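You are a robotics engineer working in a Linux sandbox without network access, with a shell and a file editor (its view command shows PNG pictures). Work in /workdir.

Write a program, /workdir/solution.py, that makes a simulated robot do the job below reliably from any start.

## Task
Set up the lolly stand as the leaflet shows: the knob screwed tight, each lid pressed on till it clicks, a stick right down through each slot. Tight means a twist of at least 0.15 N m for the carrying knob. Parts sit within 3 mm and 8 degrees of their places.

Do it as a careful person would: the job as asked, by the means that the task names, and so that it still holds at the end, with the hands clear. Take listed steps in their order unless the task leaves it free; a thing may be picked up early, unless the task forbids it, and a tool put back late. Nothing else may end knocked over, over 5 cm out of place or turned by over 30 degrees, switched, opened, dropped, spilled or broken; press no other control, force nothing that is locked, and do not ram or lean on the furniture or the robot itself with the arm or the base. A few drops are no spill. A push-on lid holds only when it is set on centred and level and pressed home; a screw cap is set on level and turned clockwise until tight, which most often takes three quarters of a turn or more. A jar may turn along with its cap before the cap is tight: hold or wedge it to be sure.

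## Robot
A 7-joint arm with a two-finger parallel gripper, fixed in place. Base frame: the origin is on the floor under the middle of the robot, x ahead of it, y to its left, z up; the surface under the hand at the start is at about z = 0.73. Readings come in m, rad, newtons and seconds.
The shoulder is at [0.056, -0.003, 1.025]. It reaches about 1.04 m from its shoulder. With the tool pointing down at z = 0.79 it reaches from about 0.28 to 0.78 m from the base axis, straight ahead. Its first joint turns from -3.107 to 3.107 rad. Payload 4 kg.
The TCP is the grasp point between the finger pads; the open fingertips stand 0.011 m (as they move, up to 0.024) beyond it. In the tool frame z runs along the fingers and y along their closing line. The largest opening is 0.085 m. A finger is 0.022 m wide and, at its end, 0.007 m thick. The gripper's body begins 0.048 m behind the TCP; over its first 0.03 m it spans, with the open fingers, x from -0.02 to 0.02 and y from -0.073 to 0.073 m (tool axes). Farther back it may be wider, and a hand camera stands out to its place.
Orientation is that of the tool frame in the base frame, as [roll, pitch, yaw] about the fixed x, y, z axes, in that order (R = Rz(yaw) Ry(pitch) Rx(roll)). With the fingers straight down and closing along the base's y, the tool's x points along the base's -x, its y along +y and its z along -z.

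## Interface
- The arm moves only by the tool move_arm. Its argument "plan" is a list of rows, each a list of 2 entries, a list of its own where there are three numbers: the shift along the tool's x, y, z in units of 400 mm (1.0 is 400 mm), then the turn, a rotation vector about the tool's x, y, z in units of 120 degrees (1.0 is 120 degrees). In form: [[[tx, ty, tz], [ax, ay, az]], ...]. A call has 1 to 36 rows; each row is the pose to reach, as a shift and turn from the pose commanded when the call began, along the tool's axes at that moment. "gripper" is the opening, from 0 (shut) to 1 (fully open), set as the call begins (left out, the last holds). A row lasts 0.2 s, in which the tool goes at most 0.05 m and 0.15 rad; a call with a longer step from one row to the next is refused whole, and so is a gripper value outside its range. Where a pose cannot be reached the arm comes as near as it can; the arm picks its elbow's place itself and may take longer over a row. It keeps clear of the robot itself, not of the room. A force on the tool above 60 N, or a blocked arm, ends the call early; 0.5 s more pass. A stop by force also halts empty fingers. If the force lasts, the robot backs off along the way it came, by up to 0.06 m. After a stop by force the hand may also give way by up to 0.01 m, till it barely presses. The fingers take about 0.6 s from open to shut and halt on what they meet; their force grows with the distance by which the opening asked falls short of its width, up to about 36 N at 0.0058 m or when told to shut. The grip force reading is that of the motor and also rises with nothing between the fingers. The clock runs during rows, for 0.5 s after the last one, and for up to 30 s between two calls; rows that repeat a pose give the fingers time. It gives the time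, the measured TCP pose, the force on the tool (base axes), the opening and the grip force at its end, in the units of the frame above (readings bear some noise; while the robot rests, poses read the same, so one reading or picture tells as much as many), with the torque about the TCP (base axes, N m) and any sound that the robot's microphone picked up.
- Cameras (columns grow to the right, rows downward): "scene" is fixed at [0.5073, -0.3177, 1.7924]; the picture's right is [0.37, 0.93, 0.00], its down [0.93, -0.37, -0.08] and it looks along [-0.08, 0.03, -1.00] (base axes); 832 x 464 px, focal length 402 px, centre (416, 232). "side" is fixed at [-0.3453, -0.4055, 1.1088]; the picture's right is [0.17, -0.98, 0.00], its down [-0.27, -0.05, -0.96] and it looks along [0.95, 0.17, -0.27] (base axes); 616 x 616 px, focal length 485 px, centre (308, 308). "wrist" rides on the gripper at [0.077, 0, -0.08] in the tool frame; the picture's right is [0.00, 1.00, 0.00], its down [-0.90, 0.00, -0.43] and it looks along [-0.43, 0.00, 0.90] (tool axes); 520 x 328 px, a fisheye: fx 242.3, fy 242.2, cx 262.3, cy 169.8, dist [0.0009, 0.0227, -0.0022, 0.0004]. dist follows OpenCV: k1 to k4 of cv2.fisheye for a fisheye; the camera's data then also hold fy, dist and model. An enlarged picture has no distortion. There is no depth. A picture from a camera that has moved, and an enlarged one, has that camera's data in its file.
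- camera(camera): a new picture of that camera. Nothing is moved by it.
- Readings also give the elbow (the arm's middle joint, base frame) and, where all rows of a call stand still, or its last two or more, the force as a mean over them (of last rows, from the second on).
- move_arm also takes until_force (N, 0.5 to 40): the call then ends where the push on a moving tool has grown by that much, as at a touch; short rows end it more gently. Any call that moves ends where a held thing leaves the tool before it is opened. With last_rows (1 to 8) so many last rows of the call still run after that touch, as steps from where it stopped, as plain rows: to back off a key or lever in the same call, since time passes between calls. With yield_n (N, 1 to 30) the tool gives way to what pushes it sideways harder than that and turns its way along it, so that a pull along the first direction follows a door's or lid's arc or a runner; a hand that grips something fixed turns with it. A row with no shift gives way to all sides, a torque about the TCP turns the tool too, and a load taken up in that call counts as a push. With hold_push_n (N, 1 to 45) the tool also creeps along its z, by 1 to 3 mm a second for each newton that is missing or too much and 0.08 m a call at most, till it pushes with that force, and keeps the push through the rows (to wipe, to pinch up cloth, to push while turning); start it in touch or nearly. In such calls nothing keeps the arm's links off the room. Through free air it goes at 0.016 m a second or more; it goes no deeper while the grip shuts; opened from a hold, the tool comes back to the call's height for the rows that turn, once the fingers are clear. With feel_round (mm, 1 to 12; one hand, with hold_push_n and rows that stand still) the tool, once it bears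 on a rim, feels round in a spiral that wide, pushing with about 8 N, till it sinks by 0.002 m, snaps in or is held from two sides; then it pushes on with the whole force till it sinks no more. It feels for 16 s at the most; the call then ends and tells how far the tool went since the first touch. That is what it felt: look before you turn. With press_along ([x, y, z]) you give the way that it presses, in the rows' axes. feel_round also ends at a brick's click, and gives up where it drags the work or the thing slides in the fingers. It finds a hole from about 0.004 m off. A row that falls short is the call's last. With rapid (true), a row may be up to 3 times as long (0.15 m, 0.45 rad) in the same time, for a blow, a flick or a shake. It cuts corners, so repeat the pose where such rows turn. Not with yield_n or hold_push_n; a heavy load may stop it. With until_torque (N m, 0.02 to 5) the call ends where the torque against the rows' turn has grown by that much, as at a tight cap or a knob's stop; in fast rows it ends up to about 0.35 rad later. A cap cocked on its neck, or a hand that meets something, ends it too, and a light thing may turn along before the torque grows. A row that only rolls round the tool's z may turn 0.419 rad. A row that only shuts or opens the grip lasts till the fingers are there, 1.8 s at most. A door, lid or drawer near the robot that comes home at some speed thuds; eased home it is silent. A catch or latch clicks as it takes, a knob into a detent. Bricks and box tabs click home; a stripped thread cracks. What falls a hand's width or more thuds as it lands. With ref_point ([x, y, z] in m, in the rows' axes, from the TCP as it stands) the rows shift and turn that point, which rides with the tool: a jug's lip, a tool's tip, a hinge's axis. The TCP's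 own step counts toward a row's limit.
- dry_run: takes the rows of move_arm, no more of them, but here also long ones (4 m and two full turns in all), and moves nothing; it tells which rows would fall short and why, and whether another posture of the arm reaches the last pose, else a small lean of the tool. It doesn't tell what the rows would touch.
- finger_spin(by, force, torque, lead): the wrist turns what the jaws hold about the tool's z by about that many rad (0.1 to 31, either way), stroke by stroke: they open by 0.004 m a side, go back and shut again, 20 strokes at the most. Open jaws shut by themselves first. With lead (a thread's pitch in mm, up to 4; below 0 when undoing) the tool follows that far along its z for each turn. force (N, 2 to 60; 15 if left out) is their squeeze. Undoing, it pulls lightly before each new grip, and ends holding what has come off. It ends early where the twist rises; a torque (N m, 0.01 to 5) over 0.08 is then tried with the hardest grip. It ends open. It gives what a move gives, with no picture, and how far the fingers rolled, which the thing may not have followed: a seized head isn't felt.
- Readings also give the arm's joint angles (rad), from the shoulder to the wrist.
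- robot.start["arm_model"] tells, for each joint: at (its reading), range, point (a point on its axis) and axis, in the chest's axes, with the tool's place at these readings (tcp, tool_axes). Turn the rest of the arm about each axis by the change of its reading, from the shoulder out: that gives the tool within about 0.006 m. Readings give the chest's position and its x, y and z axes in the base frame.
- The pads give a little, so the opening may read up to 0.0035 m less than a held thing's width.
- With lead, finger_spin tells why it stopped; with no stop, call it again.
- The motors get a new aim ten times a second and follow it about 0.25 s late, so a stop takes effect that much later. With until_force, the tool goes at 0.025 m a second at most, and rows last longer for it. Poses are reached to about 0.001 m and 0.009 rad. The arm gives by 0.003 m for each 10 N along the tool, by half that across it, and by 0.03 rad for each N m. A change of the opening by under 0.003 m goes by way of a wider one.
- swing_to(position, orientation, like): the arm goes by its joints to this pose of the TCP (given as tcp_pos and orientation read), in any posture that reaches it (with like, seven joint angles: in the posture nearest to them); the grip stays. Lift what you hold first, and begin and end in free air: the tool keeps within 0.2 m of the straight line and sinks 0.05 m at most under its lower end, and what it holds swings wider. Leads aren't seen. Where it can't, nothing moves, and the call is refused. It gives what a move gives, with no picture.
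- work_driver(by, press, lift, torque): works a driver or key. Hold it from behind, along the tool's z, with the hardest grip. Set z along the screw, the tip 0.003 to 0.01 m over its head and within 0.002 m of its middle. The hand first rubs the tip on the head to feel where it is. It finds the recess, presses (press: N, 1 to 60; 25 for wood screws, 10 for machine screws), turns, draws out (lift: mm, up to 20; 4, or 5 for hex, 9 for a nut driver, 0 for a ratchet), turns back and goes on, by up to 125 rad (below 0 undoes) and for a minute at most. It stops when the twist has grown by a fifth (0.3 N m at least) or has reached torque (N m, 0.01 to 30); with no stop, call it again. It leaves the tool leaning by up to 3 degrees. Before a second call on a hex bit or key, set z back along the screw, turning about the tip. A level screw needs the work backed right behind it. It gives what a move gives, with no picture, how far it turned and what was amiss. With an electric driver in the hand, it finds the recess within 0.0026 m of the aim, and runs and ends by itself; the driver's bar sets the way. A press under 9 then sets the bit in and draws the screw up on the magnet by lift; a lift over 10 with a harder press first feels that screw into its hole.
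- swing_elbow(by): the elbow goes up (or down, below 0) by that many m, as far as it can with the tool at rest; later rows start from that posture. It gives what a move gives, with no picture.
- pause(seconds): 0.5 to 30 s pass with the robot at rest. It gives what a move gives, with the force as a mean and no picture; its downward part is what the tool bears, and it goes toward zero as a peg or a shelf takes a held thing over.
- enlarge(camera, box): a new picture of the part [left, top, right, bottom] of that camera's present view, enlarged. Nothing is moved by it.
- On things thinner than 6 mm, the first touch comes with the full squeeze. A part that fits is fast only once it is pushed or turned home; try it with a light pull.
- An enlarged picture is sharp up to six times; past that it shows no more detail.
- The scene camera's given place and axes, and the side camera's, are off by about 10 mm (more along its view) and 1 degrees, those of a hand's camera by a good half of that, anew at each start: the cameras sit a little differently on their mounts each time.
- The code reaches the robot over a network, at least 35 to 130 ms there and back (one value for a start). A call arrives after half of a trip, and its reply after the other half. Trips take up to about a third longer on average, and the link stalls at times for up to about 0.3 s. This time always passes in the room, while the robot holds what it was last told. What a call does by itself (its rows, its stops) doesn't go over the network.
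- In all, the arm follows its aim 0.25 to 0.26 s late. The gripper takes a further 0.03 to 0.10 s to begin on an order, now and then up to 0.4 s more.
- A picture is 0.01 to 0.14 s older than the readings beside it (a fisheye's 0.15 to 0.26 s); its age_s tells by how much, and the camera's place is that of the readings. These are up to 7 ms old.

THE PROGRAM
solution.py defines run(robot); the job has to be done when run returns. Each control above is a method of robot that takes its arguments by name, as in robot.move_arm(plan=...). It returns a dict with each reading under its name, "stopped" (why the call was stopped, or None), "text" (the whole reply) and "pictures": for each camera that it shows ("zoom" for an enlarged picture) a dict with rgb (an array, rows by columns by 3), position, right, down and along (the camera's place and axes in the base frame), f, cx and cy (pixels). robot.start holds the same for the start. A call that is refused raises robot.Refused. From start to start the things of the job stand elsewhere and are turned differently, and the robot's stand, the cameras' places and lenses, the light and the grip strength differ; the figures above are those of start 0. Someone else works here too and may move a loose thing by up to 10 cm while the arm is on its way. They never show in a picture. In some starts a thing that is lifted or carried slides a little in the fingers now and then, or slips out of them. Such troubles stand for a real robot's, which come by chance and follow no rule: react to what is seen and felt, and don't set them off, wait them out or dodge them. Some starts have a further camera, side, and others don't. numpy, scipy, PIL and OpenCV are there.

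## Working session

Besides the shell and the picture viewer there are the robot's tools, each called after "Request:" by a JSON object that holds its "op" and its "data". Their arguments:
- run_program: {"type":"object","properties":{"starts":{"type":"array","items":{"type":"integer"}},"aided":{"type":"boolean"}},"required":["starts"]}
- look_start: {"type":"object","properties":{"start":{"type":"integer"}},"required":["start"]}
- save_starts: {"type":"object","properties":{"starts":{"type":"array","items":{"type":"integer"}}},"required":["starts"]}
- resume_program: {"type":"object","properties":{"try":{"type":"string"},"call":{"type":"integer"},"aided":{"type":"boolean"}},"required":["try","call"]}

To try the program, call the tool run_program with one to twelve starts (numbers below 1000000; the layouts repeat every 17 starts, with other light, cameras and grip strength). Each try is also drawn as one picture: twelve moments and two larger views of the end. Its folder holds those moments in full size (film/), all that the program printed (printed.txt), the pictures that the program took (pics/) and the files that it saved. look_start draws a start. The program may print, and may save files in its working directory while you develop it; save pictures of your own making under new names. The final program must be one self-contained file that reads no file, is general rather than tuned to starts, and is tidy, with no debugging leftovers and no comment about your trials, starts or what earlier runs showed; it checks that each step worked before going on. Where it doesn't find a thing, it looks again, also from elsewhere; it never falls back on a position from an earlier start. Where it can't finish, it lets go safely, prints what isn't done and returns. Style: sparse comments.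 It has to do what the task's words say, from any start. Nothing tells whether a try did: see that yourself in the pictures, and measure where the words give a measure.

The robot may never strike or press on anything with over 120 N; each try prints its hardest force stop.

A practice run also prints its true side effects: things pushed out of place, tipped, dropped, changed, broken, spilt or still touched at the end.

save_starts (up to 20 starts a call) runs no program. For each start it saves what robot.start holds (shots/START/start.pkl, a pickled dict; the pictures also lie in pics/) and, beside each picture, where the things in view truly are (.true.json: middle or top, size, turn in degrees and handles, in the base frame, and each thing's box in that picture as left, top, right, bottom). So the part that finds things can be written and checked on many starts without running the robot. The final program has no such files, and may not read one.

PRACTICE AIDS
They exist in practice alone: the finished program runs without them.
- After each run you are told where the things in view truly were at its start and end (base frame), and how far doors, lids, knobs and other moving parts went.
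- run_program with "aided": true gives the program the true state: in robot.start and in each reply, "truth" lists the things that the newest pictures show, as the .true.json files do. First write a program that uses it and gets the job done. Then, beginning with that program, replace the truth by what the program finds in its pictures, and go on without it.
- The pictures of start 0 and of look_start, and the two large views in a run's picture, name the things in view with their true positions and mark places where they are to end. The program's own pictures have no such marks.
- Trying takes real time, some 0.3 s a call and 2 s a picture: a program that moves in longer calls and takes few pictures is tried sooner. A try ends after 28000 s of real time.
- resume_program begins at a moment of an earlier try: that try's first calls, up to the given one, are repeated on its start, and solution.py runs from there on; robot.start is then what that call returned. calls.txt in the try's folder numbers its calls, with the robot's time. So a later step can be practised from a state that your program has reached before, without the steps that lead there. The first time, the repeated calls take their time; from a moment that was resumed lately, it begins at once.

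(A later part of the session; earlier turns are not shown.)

```bash
cd /workdir && wc -l src/*.py && cat src/a_geometry.py src/d_arm.py
```

```text
  306 src/a_geometry.py
  256 src/b_vision.py
  239 src/c_scene.py
  156 src/d_arm.py
  196 src/e_plan.py
  587 src/f_job.py
   56 src/z_debug.py
 1796 total
"""Sets up the lolly stand: ring holder, knob, moulds, lids and sticks, in the leaflet's order."""
from collections import namedtuple
from contextlib import suppress
from functools import partial
from itertools import islice, product

import cv2
import numpy as np
from numpy.linalg import inv
from scipy.ndimage import map_coordinates, maximum_filter
from scipy.spatial.distance import cdist
from scipy.spatial.transform import Rotation

UP = np.array([0., 0., 1.])


class Unfinished(Exception):
    """A step that could not be done."""


class Setback(Exception):
    """A mishap that another attempt may mend."""


# ---------------------------------------------------------------- frames

def frame(axes=np.eye(3), origin=(0, 0, 0)):
    pose = np.eye(4)
    pose[:3, :3], pose[:3, 3] = axes, origin
    return pose


def turn(vector):
    return Rotation.from_rotvec(vector).as_matrix()


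def rotvec(axes):
    return Rotation.from_matrix(axes).as_rotvec()


def twist(six):
    return frame(turn(six[3:6]), six[:3])


def upright(origin, yaw=0.):
    return frame(turn(yaw * UP), origin)


def spun(yaw):
    return frame(turn(yaw * UP))


def raised(pose, by):
    return frame(origin=by * UP) @ pose


def apply(pose, points):
    return points @ pose[:3, :3].T + pose[:3, 3]


def norm(vectors):
    return np.linalg.norm(vectors, axis=-1)


def unit(vectors):
    return vectors / np.maximum(norm(vectors), 1e-12)[..., None]


def level(angle):
    return np.stack([np.cos(angle), np.sin(angle), np.zeros_like(angle)], -1)


def lattice(xs, ys):
    return np.stack(np.meshgrid(xs, ys, [0.], indexing='ij'), -1)[:, :, 0]


def bearing(vector):
    return np.arctan2(vector[..., 1], vector[..., 0])


def wrap(angle, period=2 * np.pi):
    return (angle + period / 2) % period - period / 2


def lean(pose):
    return np.arccos(np.clip(pose[2, 2], -1, 1))


def apart(one, other, shift, angle):
    return norm(one[:3, 3] - other[:3, 3]) > shift or norm(rotvec(one[:3, :3].T @ other[:3, :3])) > angle


def attitude(heading, tilt):
    """Tool axes with the camera's side toward `heading` and the fingers leaning that way by `tilt`."""
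    return turn(heading * UP) @ turn([0, -tilt, 0]) @ np.diag([1., -1., -1.])


# ---------------------------------------------------------------- the hand

MOUNT = frame(attitude(np.pi / 2, 0) @ np.diag([1., -1., -1.]), (.0771, 0, -.0804))
MOUNT[:3, :3] = turn([0, -.445, 0]) @ MOUNT[:3, :3]


def fingertip(width):
    """How far the fingertips stand beyond the TCP."""
    return np.sqrt(.0571 ** 2 - (width / 2 - .0042) ** 2) - .0331


def hand_boxes(width):
    """The hand as boxes in the tool frame, each a low and a high corner."""
    gap, tip = width / 2, fingertip(width)
    finger = np.array([[(-.011, gap, tip - .038), (.011, gap + .007, tip)],
                       [(-.008, gap, tip - .04), (.008, gap + .0145, tip - .006)],
                       [(-.018, gap, tip - .06), (.018, gap + .034, tip - .039)],
                       [(-.018, .01, -.095), (.018, .061 + gap / 3, tip - .06)]])
    body = [[(-.02, -.04, -.075), (.02, .04, -.048)],
            [(-.038, -.04, -.16), (.038, .04, -.075)],
            [(-.058, -.016, -.118), (-.034, .016, -.083)],
            [(.066, -.014, -.113), (.104, .014, -.078)],
            [(.03, -.045, -.162), (.08, .045, -.14)],
            [(-.044, -.044, -.35), (.044, .044, -.16)]]
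    return np.concatenate([finger, np.sort(finger * [1, -1, 1], axis=1), body])


def hand_points(width):
    """Points along the edges and over the lower faces of the hand's boxes."""
    points = []
    for low, high in hand_boxes(width):
        pitch = .01 if high[2] > -.1 else .03
        axes = [np.linspace(a, b, int((b - a) / pitch) + 2) for a, b in zip(low, high)]
        grid = np.stack(np.meshgrid(*axes), -1).reshape(-1, 3)
        points.append(grid[(((grid == low) | (grid == high)).sum(1) >= 2) | (grid[:, 2] == high[2])])
    return np.concatenate(points)


# ---------------------------------------------------------------- the parts

# Radius against height; a part's frame lies in the middle of its foot.
PROFILE = {kind: np.array(nodes).T for kind, nodes in {
    'base': [(0, .078), (.004, .078), (.0041, .0127), (.0565, .0127), (.0566, .009), (.075, .009),
             (.079, .004), (.0935, .004)],
    'holder': [(0, .017), (.022, .017)],
    'knob': [(0, .011), (.015, .011), (.0399, .0076), (.04, .0157), (.0535, .0157), (.058, .011)],
    'mould': [(0, .0138), (.026, .016), (.0528, .0181), (.053, .022), (.0552, .022), (.0554, .0184),
              (.074, .0184), (.075, .0175)],
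    'lid': [(0, .022), (.0134, .022), (.0135, .009), (.022, .009)],
    'stick': [(z, .004) for z in np.linspace(0, .114, 9)],
    'rack': [(0, .022), (.035, .024)]}.items()}
RINGS = .062 * level(np.arange(6) * np.pi / 3)
SLOTS = np.array([(0, y, 0) for y in np.arange(-2.5, 3) * .032])
RACK = np.array([.024, .096, .035])
# How a part lies when it has fallen over, with its middle over the origin and its top toward x.
LYING = {'knob': frame(turn([0, 1.454, 0]), (-.029, 0, .0109)),
         'mould': frame(turn([0, 1.42, 0]), (-.037, 0, .0136)),
         'lid': frame(turn([0, np.pi / 2, 0]), (-.011, 0, .022)),
         'stick': frame(turn([0, np.pi / 2, 0]) @ turn(np.pi / 2 * UP), (-.057, 0, .001))}
UPTURNED = {kind: frame(turn([0, np.pi, 0]), PROFILE[kind][0, -1] * UP) for kind in ('lid', 'stick')}

# What an edge shows in: brightness of either sign, or a colour that is stronger inside.
PLAIN, LIGHT, GREEN, PINK, WOOD, PALE_WOOD = range(6)


def circle(radius, z, channel, count=48, centre=0., side=1, bulge=0.):
    """Edge points as rows of place, tangent, outward direction, channel and rounding."""
    out = level((np.arange(count) + .5) * 2 * np.pi / count)
    return np.c_[out * radius + z * UP + centre, np.cross(UP, out), out * side, [(channel, bulge)] * count]


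def segment(start, end, out, channel, count):
    share = np.arange(1, count + 1)[:, None] / (count + 1)
    return np.c_[start + (end - start) * share, [[*unit(end - start), *out, channel, 0]] * count]


def polygon(corners, channel, count, side=1):
    corners = np.array(corners)
    return np.vstack([segment(a, b, side * np.cross(unit(b - a), UP), channel, count)
                      for a, b in zip(corners, np.roll(corners, -1, 0))])


def hexagon(across, z, side=1):
    return polygon(level(np.radians(30 + 60 * np.arange(6))) * across / 3 ** .5 + z * UP, PLAIN, 5, side)


def rectangle(x, y, z, channel, count):
    return polygon([(x, y, z), (-x, y, z), (-x, -y, z), (x, -y, z)], channel, count)


def flanks(r0, z0, r1, z1, eye, channel, count):
    """The two outlines of a cone as the eye sees them."""
    cosine = (r0 + (r1 - r0) / (z1 - z0) * (eye[2] - z0)) / max(norm(eye[:2]), 1e-6)
    if abs(cosine) > .9:
        return np.zeros((0, 11))
    sides = level(bearing(eye) + np.array([1, -1]) * np.arccos(cosine))
    return np.vstack([segment(out * r0 + z0 * UP, out * r1 + z1 * UP, out, channel, count) for out in sides])


def facing_away(edges, eye, margin=0.):
    return edges[(unit(eye - edges[:, :3]) * edges[:, 6:9]).sum(1) < margin]


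def edge_model(kind, eye):
    """The edges that a part shows to an eye, both in the part's frame."""
    if kind == 'base':
        edges = [circle(.0766, .004, LIGHT, 96), circle(.0127, .0565, PLAIN, 36),
                 circle(.003, .0935, PLAIN, 12), flanks(.0127, .008, .0127, .0565, eye, PLAIN, 10)]
    elif kind == 'holder':
        rings = np.vstack([circle(radius, .0037, PLAIN, 30, centre, side)
                           for centre in RINGS for radius, side in ((.026, 1), (.019, -1))])
        edges = [facing_away(rings[norm(rings[:, :2]) > .038], eye, .05),
                 facing_away(np.vstack([circle(.017, .022, PLAIN, 24), hexagon(.017, .022, -1)]), eye, .2)]
    elif kind == 'knob':
        edges = [circle(r, z, PINK, 36) for r, z in ((.011, 0), (.0155, .04), (.0155, .0535), (.011, .058))]
        edges += [flanks(.011, 0, .011, .015, eye, PINK, 6), flanks(.011, .015, .0076, .04, eye, PINK, 8),
                  flanks(.0155, .04, .0155, .0535, eye, PINK, 6)]
    elif kind == 'mould':
        edges = [circle(.0132, .0012, GREEN, bulge=.0009), circle(.0212, .0538, GREEN, bulge=.001),
                 circle(.0175, .0738, GREEN, bulge=.0009), circle(.0169, .074, LIGHT, side=-1, bulge=.0009),
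                 flanks(.014, 0, .0183, .053, eye, GREEN, 12), flanks(.0184, .056, .0184, .074, eye, GREEN, 6)]
    elif kind == 'lid':
        edges = [circle(.022, 0, PINK, 64), circle(.022, .0134, PINK, 64),
                 flanks(.022, 0, .022, .0134, eye, PINK, 4)]
    elif kind == 'stick':
        out = unit(np.cross(UP, eye))
        corner = np.sign(out) * (.005, .001, 0)
        edges = [segment(side * corner + .004 * UP, side * corner + .11 * UP, side * out, WOOD, 24) for side in (1, -1)]
        if abs(eye[1]) > abs(eye[0]):
            edges += [segment(np.array([-.002, 0, z]), np.array([.002, 0, z]), side * UP, WOOD, 4)
                      for z, side in ((0, -1), (.114, 1))]
    else:
        top, foot = rectangle(*RACK, WOOD, 16), rectangle(*RACK[:2], 0, WOOD, 16)
        edges = [facing_away(top, eye), foot[((eye - foot[:, :3]) * foot[:, 6:9]).sum(1) > 0]]
    return np.vstack(edges)


def post_edges(_):
    return np.vstack([hexagon(.016, .075), hexagon(.011, .079)])


def slot_edges(eye):
    foot = rectangle(.009, .0078, .0134, PLAIN, 12)
    slot = np.vstack(np.split(rectangle(.0056, .0015, .018, PLAIN, 12), 4)[::2])
    return np.vstack([rectangle(.009, .0078, .0215, PLAIN, 12), foot[((eye - foot[:, :3]) * foot[:, 6:9]).sum(1) > 0],
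                      slot[((eye - slot[:, :3]) * slot[:, 6:9]).sum(1) < .8 * eye[2]]])


class Thing:
    def __init__(self, kind, pose):
        self.kind, self.pose = kind, pose

    @property
    def origin(self):
        return self.pose[:3, 3]

    @property
    def yaw(self):
        return bearing(self.pose[:3, 0])

    @property
    def fallen(self):
        return lean(self.pose) > .5

    def ball(self):
        """Middle and radius of a ball that holds the thing."""
        heights, radii = PROFILE[self.kind]
        radius = .1 if self.kind in ('holder', 'rack') else np.hypot(radii, heights - heights[-1] / 2).max()
        return apply(self.pose, heights[-1] / 2 * UP), radius

    def contains(self, points):
        local = apply(inv(self.pose), points)
        z, radius = local[..., 2], norm(local[..., :2])
        if self.kind in ('rack', 'stick'):
            half = RACK * [1, 1, .5] if self.kind == 'rack' else np.array([.005, .0015, .057])
            return (abs(local - half[2] * UP) < half - .0003).all(-1)
        inside = radius < np.interp(z, *PROFILE[self.kind], left=0, right=0) - .0003
        if self.kind == 'holder':
            flat = level(wrap(bearing(local), np.pi / 3)) * radius[..., None]
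            off = norm(flat - RINGS[0])
            spoke = (abs(flat[..., 1]) < .006) & (radius < .04)
            inside |= (z > 0) & (z < .0036) & (spoke | (off > .019) & (off < .026))
        return inside

    def blocks(self, points, ways, length):
        """Which rays, from points along unit ways, pass through the thing."""
        middle, radius = self.ball()
        nearest = ((middle - points) * ways).sum(1)
        near = (norm(points + ways * nearest[:, None] - middle) < radius) & (nearest > -radius)
        steps = nearest[near, None] + np.linspace(-radius, radius, 64)
        inside = self.contains(points[near, None] + ways[near, None] * steps[..., None])
        near[near] = (inside & (steps > .001) & (steps < length)).any(1)
        return near

    def discs(self):
        """Level discs that outline the thing, as rows of middle and radius in its own frame."""
        if self.kind == 'rack':
            return np.array([(0, y, z, .027) for _, y, _ in SLOTS for z in (0, RACK[2])])
        discs = [(0, 0, z, r) for z, r in PROFILE[self.kind].T]
        return np.array(discs + [(x, y, .004, .026) for x, y, _ in RINGS if self.kind == 'holder'])

    def outline(self):
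        rim = level(np.arange(12) * np.pi / 6)
        return apply(self.pose, np.vstack([disc[:3] + disc[3] * rim for disc in self.discs()]))

    def columns(self):
        """Upright cylinders that cover the thing, as rows of x, y, top and radius."""
        nodes = self.discs()
        return np.c_[apply(self.pose, nodes[:, :3]) + np.outer(nodes[:, 3] * np.sin(lean(self.pose)), UP), nodes[:, 3]]


# ---------------------------------------------------------------- the arm

UPPER_ARM, FOREARM, WRIST_TO_TCP = .4208, .3143, .3096
REACH, MOST_BEND = .712, 1.95


class Arm:
    """Moves the tool through poses in the base frame and keeps track of where it is."""

    def __init__(self, robot):
        self.robot, self.reply = robot, robot.start
        self.shoulder = np.add(robot.start['chest position'], [*robot.start['arm_model']['point'][0][:2], 0])
        self.lens = robot.start['pictures']['wrist']
        self.pose, self.failed, self.clicked = self.measured(), [], False

    @property
    def width(self):
        return self.reply['width']

    def measured(self):
        return frame(Rotation.from_euler('xyz', self.reply['orientation']).as_matrix(), self.reply['tcp_pos'])

    def wrist(self, pose):
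        """The wrist's centre, seen from the shoulder."""
        return pose[:3, 3] - WRIST_TO_TCP * pose[:3, 2] - self.shoulder

    def elbow(self, pose):
        """The elbow at its highest, seen from the shoulder."""
        way, length = unit(self.wrist(pose)), norm(self.wrist(pose))
        along = (UPPER_ARM ** 2 - FOREARM ** 2 + length ** 2) / (2 * length)
        return way * along + unit(UP - way * way[2]) * np.sqrt(max(UPPER_ARM ** 2 - along ** 2, 0))

    def bend(self, pose):
        return np.arccos(np.clip(unit(self.wrist(pose) - self.elbow(pose)) @ pose[:3, 2], -1, 1))

    def winding(self, pose, near=0.):
        """How far the hand is wound from facing away from the shoulder."""
        return near + wrap(bearing(pose[:3, 1]) + np.pi / 2 - bearing(self.wrist(pose)) - near)

    def strain(self, pose):
        """A cost for coming near the arm's limits, or near a pose that has failed; infinite beyond the limits."""
        wrist, bend, winding = self.wrist(pose), self.bend(pose), abs(self.winding(pose))
        if not .26 < norm(wrist) < REACH or norm(wrist[:2]) < .15 or bend > MOST_BEND or winding > 2.6:
            return np.inf
        failures = sum(not apart(pose, other, .08, .3) for other in self.failed)
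        return .05 * winding ** 2 + 10 * max(norm(wrist) - .68, 0) + max(.3 - bend, 0) + 2 * failures

    def within_reach(self, pose):
        wrist = self.wrist(pose)
        excess = norm(wrist[:2]) - np.sqrt(REACH ** 2 - wrist[2] ** 2)
        return frame(origin=-max(excess, 0) * level(bearing(wrist))) @ pose

    def path(self, goals, step=.04):
        """Poses from here through the goals, in steps that a row can take."""
        joints = self.reply['joint angles']
        poses, wound = [self.pose], self.winding(self.pose, joints[6] + joints[4] * np.cos(joints[5]))
        for goal in goals:
            start, ends = poses[-1], (poses[-1], goal)
            first, last = (bearing(self.wrist(end)) + by for end, by in zip(ends, (wound, self.winding(goal))))
            leaning = [turn(-by * UP) @ end[:3, :3] for end, by in zip(ends, (first, last))]
            tip, shift = rotvec(leaning[0].T @ leaning[1]), goal[:3, 3] - start[:3, 3]
            least = int(max(norm(shift) / step, np.hypot(last - first, norm(tip)) / .13)) + 1
            for count in range(least, 4 * least + 9):
                leg = []
                for share in np.arange(1, count + 1) / count:
                    axes = turn((first + (last - first) * share) * UP) @ leaning[0] @ turn(tip * share)
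                    leg.append(self.within_reach(frame(axes, start[:3, 3] + shift * share)))
                if norm(np.diff([pose[:3, 3] for pose in [start, *leg]], axis=0)).max() < .048:
                    break
            if count > 1 or norm(shift) > .0001 or norm(tip) + abs(last - first) > .001:
                poses += leg + leg[-1:]
            wound = self.winding(goal)
        return poses[1:]

    def run(self, poses, slack=.012, **options):
        """Follows the poses, a row each. Returns whether a touch that was asked for ended the move."""
        for first in range(0, len(poses), 36):
            steps = [inv(self.pose) @ pose for pose in poses[first:first + 36]]
            plan = [[(step[:3, 3] / .4).tolist(), (rotvec(step[:3, :3]) / np.radians(120)).tolist()] for step in steps]
            self.reply = self.robot.move_arm(plan=plan, **options)
            self.pose = self.pose @ steps[-1]
            trace(self, len(steps), options)  #D
            self.clicked |= 'snap' in str(self.reply.get('heard'))
            stopped = self.reply['stopped']
            if stopped or norm(self.pose[:3, 3] - self.reply['tcp_pos']) > slack:
                self.pose = self.measured()
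                if not stopped or 'asked' not in stopped:
                    self.failed.append(poses[-1])
                    raise Setback(stopped or 'the arm fell short')
                return True
        return False

    def move(self, *goals, step=.04, **options):
        poses = self.path(goals, step) or [self.pose]
        return self.run(poses + poses[-1:], **options)

    def feel(self, goal, force, step=.004):
        """Goes slowly toward the goal till it meets that force. Returns whether it did."""
        return self.run(self.path([goal], step) or [self.pose], until_force=force)

    def press(self, goal, force):
        """Pushes toward the goal with that force at most, and eases off again."""
        if not self.run(self.path([goal], .002), np.inf, until_force=force):
            self.move(self.measured())

    def settle(self, goal):
        """Corrects what the arm has missed the goal by."""
        for _ in range(3):
            self.pose = self.measured()
            if not apart(self.pose, goal, .0005, .008):
                break
            self.move(goal)

    def grip(self, opening):
        self.run([self.pose] * 4, gripper=opening / .085)

    def raise_elbow(self):
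        drift = np.array(self.reply['elbow']) - self.shoulder - self.elbow(self.pose)
        if norm(drift) > .1:
            self.reply = self.robot.swing_elbow(by=float(abs(drift[2]) + .02))
            trace(self, 'elbow', drift)  #D

    def astray(self):
        """Whether the shoulder or the wrist is turning over, so that its joints soon run out."""
        joints = self.reply['joint angles']
        return max(abs(joints[0] - bearing(self.wrist(self.pose))), abs(joints[4])) > 1.3

    def swing(self, pose):
        """Goes by the joints to a pose in free air, arriving with the elbow up."""
        like = [float(bearing(self.wrist(pose))), .3, 0, 1.5, 0, 1.3, float(self.winding(pose))]
        orientation = Rotation.from_matrix(pose[:3, :3]).as_euler('xyz').tolist()
        with suppress(self.robot.Refused):
            self.reply = self.robot.swing_to(position=pose[:3, 3].tolist(), orientation=orientation, like=like)
            self.pose = self.measured()
        trace(self, 'swing', like)  #D

    def look(self, error, *balls):
        """A view from the hand: enlarged round the balls if there are any."""
        if balls:
            middles, radii = map(np.array, zip(*balls))
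            local, lens = apply(inv(self.pose @ MOUNT @ twist(error)), middles), self.lens
            pixels = unit(local[:, :2]) * np.arctan2(norm(local[:, :2]), local[:, 2])[:, None] * lens['f']
            spans = (np.arctan(radii / norm(local)) * lens['f'])[:, None] + 12
            low, high = (pixels - spans).min(0), (pixels + spans).max(0)
            size = np.array(lens['rgb'].shape[1::-1])
            half = int(np.clip((high - low).max() / 2, 44, size.min() / 2 - 2))
            u, v = np.clip((low + high) / 2 + (lens['cx'], lens['cy']), half + 1, size - half - 1).astype(int).tolist()
            box = [u - half, v - half, u + half, v + half]
            picture = self.robot.enlarge(camera='wrist', box=box)['pictures']['zoom']
        else:
            picture = self.robot.camera(camera='wrist')['pictures']['wrist']
        view = View(picture, error, self.width)
        self.pose = view.tool
        return view
```

```bash
cd /workdir && cat src/e_plan.py src/z_debug.py
```

```text
# ---------------------------------------------------------------- planning

# width: between the pads; lows: the pads' lowest corner over the part's foot; opening: to come and go with;
# turns: in how many turns it fits its seat; entry: how far over its seat it can first touch;
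# headings (as indices) and tilts: how the hand may hold it.
Handling = namedtuple('Handling', 'width lows opening turns entry headings tilts')
HEADINGS = np.arange(48) * np.pi / 24
TILTS = (0, .12, .25, .38, .5, .62, .75, -.15, -.3, -.45)
STEEP = tuple(side * tilt for side in (1, -1) for tilt in np.arange(.37, 1.95, .15))
FROM_ABOVE = (44, 46, 0, 2, 4, 20, 22, 24, 26, 28)
HANDLING = {'holder': Handling(.034, [.0065], .048, 6, .0225, range(48), TILTS),
            'knob': Handling(.0315, [.038], .046, 48, .007, range(48), (0,)),
            'mould': Handling(.0368, [.0575], .05, 48, .052, range(48), TILTS),
            'lid': Handling(.044, [.002], .054, 2, .0105, range(48), TILTS),
            'stick': Handling(.002, [.096], .016, 2, .083, (0, 24), TILTS)}
RIGHTING = {'knob': Handling(.0315, [.034], .046, 24, .01, FROM_ABOVE, STEEP),
            'mould': Handling(.0368, [.0585], .054, 24, .01, FROM_ABOVE, STEEP),
            'lid': Handling(.044, [.002], .054, 24, .01, (46, 0, 2, 22, 24, 26), STEEP),
            'stick': Handling(.01, [.103, .085, .067], .02, 2, .083, (12, 36), STEEP)}
UPENDING = Handling(.044, [-.008], .054, 24, .01, range(0, 48, 2), np.outer((1, -1), (2.15, 2.25, 2.35, 2.45)).ravel())


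class Seat:
    """A place for a part, fixed to the thing that carries it."""

    def __init__(self, host, offset):
        self.host, self.offset = host, offset

    @property
    def pose(self):
        return self.host.pose @ self.offset


class Hold:
    """A part in the fingers: how it was gripped, how it sits there now, and where it can be put down."""

    def __init__(self, part, tool):
        self.part, self.handling, self.rest = part, handling_of(part), part.pose
        self.gripped = self.in_hand = inv(tool) @ part.pose
        self.gripped[1, 3] = 0
        self.parking, self.attempts = False, 0

    def tool(self, pose):
        """Where the tool is when the part has that pose."""
        return pose @ inv(self.in_hand)

    def park(self, place, by):
        """Marks the part to be put down: on a new place, if there is one, turned about its own axis."""
        self.parking = True
        if place:
            self.rest, self.gripped, self.in_hand = place.pose, self.gripped @ inv(by), self.in_hand @ inv(by)


def handling_of(part):
    if part.kind == 'lid' and lean(part.pose) > 2.5:
        return UPENDING
    return (RIGHTING if part.fallen else HANDLING)[part.kind]


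def styles(handling):
    return list(product(handling.lows, handling.tilts))


def grip_on(handling, heading, low, tilt):
    """The tool's pose in the frame of a part that it holds."""
    axes, sine, cosine = attitude(HEADINGS[heading], tilt), abs(np.sin(tilt)), abs(np.cos(tilt))
    bite = .008
    if handling is RIGHTING['stick']:
        # A flat stick is pinched short of its round end, by the pads' corners that rest on the table.
        low, bite = low - .022 * sine, (.0025 - .011 * cosine) / sine
    contact = (low + bite * cosine + .011 * sine) * UP
    return frame(axes, contact - axes[:, 2] * (fingertip(handling.width) - bite))


class Planner:
    """Chooses grips and ways that the arm reaches and that keep the hand off everything else."""

    def __init__(self, arm, scene):
        self.arm, self.scene = arm, scene

    def costs(self, poses, opening, rise, part):
        """How awkward it is to come down to each of these poses."""
        hand, columns = hand_points(opening), self.scene.columns(part)
        costs = np.array([max(self.arm.strain(pose), self.arm.strain(raised(pose, rise))) for pose in poses])
        for k in np.flatnonzero(np.isfinite(costs)):
            points = apply(poses[k], hand)
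            near = columns[columns[:, 2] > points[:, 2].min() - .02]
            low = points[points[:, 2] < near[:, 2].max(initial=0) + .02]
            near = near[norm(near[:, :2] - poses[k][:2, 3]) < norm(low[:, :2] - poses[k][:2, 3]).max(initial=0) + .1]
            gaps = np.maximum(cdist(low[:, :2], near[:, :2]) - near[:, 3], low[:, 2:] - near[:, 2])
            heights = points[:, 2] - self.scene.table
            body_height = heights[hand[:, 2] < -.035].min()
            gaps = np.array([gaps.min(initial=.02), self.scene.wall_gap(points) / 2, body_height / 3])
            tilt = np.pi - lean(poses[k])
            costs[k] += ((.004 / gaps) ** 2).sum() + max(tilt, 3 * tilt - 1.5) + 300 * max(.002 - heights.min(), 0)
            if gaps.min() < .001 or heights.min() < -.002 or (part.kind == 'stick' and tilt > 1.25):
                costs[k] = np.inf
        return costs

    def table(self, part, pose, headings, rise):
        """The cost of each style and heading of grip on a part at this pose."""
        handling = handling_of(part)
        poses = [pose @ grip_on(handling, heading, *style) for style in styles(handling) for heading in headings]
        table = np.full((len(styles(handling)), len(HEADINGS)), np.inf)
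        table[:, list(headings)] = self.costs(poses, handling.opening, rise, part).reshape(len(table), -1)
        return table

    def taking(self, part):
        return self.table(part, part.pose, handling_of(part).headings, .04)

    def setting(self, part, seats):
        """The cost of each style and heading of grip for setting a part into the best of the seats."""
        handling = handling_of(part)
        rolls = range(0, len(HEADINGS), len(HEADINGS) // handling.turns)
        headings = sorted({(heading + roll) % len(HEADINGS) for heading in handling.headings for roll in rolls})
        tables = [self.table(part, seat.pose, headings, handling.entry + .04) for seat in seats]
        return np.min([np.roll(table, roll, 1) for table in tables for roll in rolls] or [np.inf], 0)

    def in_order(self, parts):
        """Fallen parts first, then those with the least choice of grips, while most seats are free."""
        def rank(part):
            choice = np.exp(-self.taking(part)).sum()
            return not part.fallen, choice if choice > .3 else 1e3 - choice

        return sorted(parts, key=rank)

    def grip(self, part, seats):
        """The grip that serves best both to take the part and to set it into one of the seats, if any does."""
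        handling, setting = handling_of(part), self.setting(part, seats)
        total = self.taking(part) + setting
        if handling is RIGHTING['stick']:
            # Either end of a lying stick may serve as its top.
            pose, part.pose = part.pose, part.pose @ UPTURNED['stick']
            other = self.taking(part) + setting
            total, part.pose = (other, part.pose) if other.min() < total.min() else (total, pose)
        style, heading = np.unravel_index(total.argmin(), total.shape)
        log('grip', part.kind, part.origin, 'style', np.round(styles(handling)[style], 3), 'heading', wrap(part.yaw + HEADINGS[heading]), 'cost', total.min())  #D
        return grip_on(handling, heading, *styles(handling)[style]) if np.isfinite(total.min()) else None

    def seat(self, hold, seats):
        """The seat, and the turn in it, that the held part is best set into."""
        handling = hold.handling
        turns = [spun(yaw) for yaw in np.arange(handling.turns) * 2 * np.pi / handling.turns]
        costs = np.array([self.costs([hold.tool(seat.pose @ by) for by in turns], handling.opening,
                                     handling.entry + .03, hold.part) for seat in seats])
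        if handling is HANDLING['stick']:
            # Far slots go first: a stick that has to be picked off the table may reach only the near ones.
            costs -= [[10 * norm(seat.pose[:3, 3] - self.arm.shoulder)] for seat in seats]
        log('seat costs', costs.min(1))  #D
        if np.isinf(costs.min()):
            return None, None
        which, by = np.unravel_index(costs.argmin(), costs.shape)
        return seats[which], turns[by]

    def inland(self, pose):
        """The pose, moved off the walls so far that the hand can turn."""
        for wall in self.scene.walls:
            ends = apply(inv(wall) @ pose, np.array([(0, 0, 0), (0, 0, -WRIST_TO_TCP)]))[:, 0]
            pose = frame(origin=-wall[:3, 0] * max((ends + (.14, .08)).max(), 0)) @ pose
        return pose

    def way(self, goal, opening, held=None):
        """Goals that lead up, across at a height that clears everything, and down to the goal."""
        start, scene = self.arm.pose, self.scene
        points, columns = hand_points(opening), scene.columns(held)
        if held:
            points = np.vstack([points, apply(inv(start), held.outline())])
        height = max(start[2, 3], goal[2, 3])
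        if apart(start, frame(goal[:3, :3], [*goal[:2, 3], start[2, 3]]), .04, .5):
            hanging = max(pose[2, 3] - apply(pose, points)[:, 2].min() for pose in (start, goal))
            height = max(height, scene.table + .09 + hanging)
        least_gap = min(.04, *(scene.wall_gap(apply(pose, points)) - .003 for pose in (start, goal)))
        unbend = avoid_walls = False
        for _ in range(6):
            ends = [raised(pose, height - pose[2, 3]) for pose in (start, goal)]
            via = [frame(attitude(bearing(pose[:3, 1]) + np.pi / 2, 0), pose[:3, 3]) for pose in ends] if unbend else []
            way = [ends[0], *(map(self.inland, via or ends) if avoid_walls else via), ends[1]]
            path = self.arm.path(way, .015) or [start]
            swept = np.array([apply(pose, points) for pose in path])
            if not unbend and max(map(self.arm.bend, path)) > max(MOST_BEND, *map(self.arm.bend, ends)) + .03:
                log('unbend')  #D
                unbend = True
                continue
            if not avoid_walls and scene.wall_gap(swept) < least_gap:
                avoid_walls = True
                continue
            swept = swept[len(self.arm.path(way[:1], .015)):].reshape(-1, 3)
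            swept = swept[swept[:, 2] < columns[:, 2].max(initial=0) + .018]
            near = cdist(swept[:, :2], columns[:, :2]) < columns[:, 3] + .012
            lift = np.max((columns[:, 2] + .018 - swept[:, 2:])[near], initial=0)
            if lift < .002:
                break
            height += lift
        return [*way, goal]


import pickle, traceback, time
np.set_printoptions(precision=4, suppress=True, linewidth=220, legacy='1.25')
_D = dict(f=None, t=0, snaps=[], truth=[], n=0)
def log(*a):
    if _D['f'] is None: _D['f'] = open('debug.txt', 'w', buffering=1)
    print('%3d %6.1f' % (_D['n'], _D['t']), *[round(float(x), 4) if isinstance(x, (float, np.floating)) else x for x in a], file=_D['f'])
def trace(arm, n, options):
    r = arm.reply
    skip = ('stopped','text','time','tcp_pos','orientation','ft_force','moment','width','grasp_force','joint angles','elbow','chest position','chest axes','truth','pictures',"joints allow a turn about the tool's z of")
    log('    .', n, options, np.array(r['tcp_pos']), 'd', np.round((r['tcp_pos'] - arm.pose[:3, 3]) * 1e3, 1), 'F', r['ft_force'], 'M', r['moment'][2], 'w', r['width'], 'j', np.round(r['joint angles'], 1), (r['stopped'] or '')[:150], {k: v for k, v in r.items() if k not in skip and not k.startswith('stopped')} or '')
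def change(a, b, about=None):
    R = np.eye(3) if about is None else about[:3, :3]
    return 'shift %s turn %s' % (np.round((b[:3, 3] - a[:3, 3]) @ R * 1e3, 1), np.round(np.degrees(rotvec(b[:3, :3] @ a[:3, :3].T) @ R), 1))
def snap(job, view):
    T = job.scene.things
    _D['snaps'].append(dict(n=_D['n'], error=job.scene.error.copy(), table=job.scene.table, width=view.width, things=[(t.kind, t.pose.copy()) for t in T],
        stand=[T.index(t) for t in job.stand], held=T.index(job.hold.part) if job.hold else None, truth=_D['truth'], walls=job.scene.walls, clutter=job.scene.clutter, leaflets=job.scene.leaflets))
def compare(job, *things):
    names = dict(base='base', holder='holder', knob='knob', mould='lolly mould', lid='lid', stick='stick', rack='rack')
    for t in things:
        c = [x for x in _D['truth'] if names[t.kind] in x['name']]
        m = t.ball()[0]
        if c:
            x = min(c, key=lambda x: norm(m - x['centre']))
            if norm(m - x['centre']) < .03:
                per = dict(base=60, holder=60, lid=180, stick=180).get(t.kind)
                log('   vs truth', t.kind, np.round((m - x['centre']) * 1e3, 1), 'yaw', round(wrap(np.degrees(t.yaw) - x['yaw'], per), 1) if per else '', 'tilt', round(np.degrees(lean(t.pose)), 1), x['tilt'])
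DROPS = {'stick': 2}
def test_drop(job, way):
    hold, arm, rng = job.hold, job.arm, np.random.default_rng()
    kind = hold.part.kind
    when = _D.setdefault('when' + kind, list(rng.choice(np.arange(1, 7), DROPS.get(kind, 0), replace=False)))
    if job.to_do(kind) in when and hold.handling is HANDLING[kind] and norm(hold.part.origin - hold.rest[:3, 3]) < .01:
        when.remove(job.to_do(kind))
        way_ = unit(way[-2][:3, 3] - way[0][:3, 3]); h = rng.uniform(0, max(norm(way[-2][:3, 3] - way[0][:3, 3]) - .08, 0)); log('TEST DROP', kind, h)
        arm.move(way[0], frame(origin=way_ * h) @ way[0])
        try: arm.run([frame(origin=way_ * .03 * k) @ arm.pose for k in (1, 2)], gripper=(arm.width + .012) / .085); arm.grip(0)
        except Setback: arm.grip(0)
        job.carry_along()
class _Robot:
    def __init__(s, robot): s.r, s.start, s.Refused = robot, robot.start, robot.Refused
    def __getattr__(s, name):
        def call(**kw):
            r = getattr(s.r, name)(**kw); _D['n'] += 1; _D['t'] = r.get('time', _D['t'])
            if r.get('truth') and r.get('pictures'): _D['truth'] = r['truth']
            return r
        return call
_run = run
def run(robot):
    try: _run(_Robot(robot))
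    except Exception:
        log(traceback.format_exc()); print(traceback.format_exc()[-300:])
    finally:
        pickle.dump(_D['snaps'], open('snaps.pkl', 'wb')); log('cpu', time.process_time())
```

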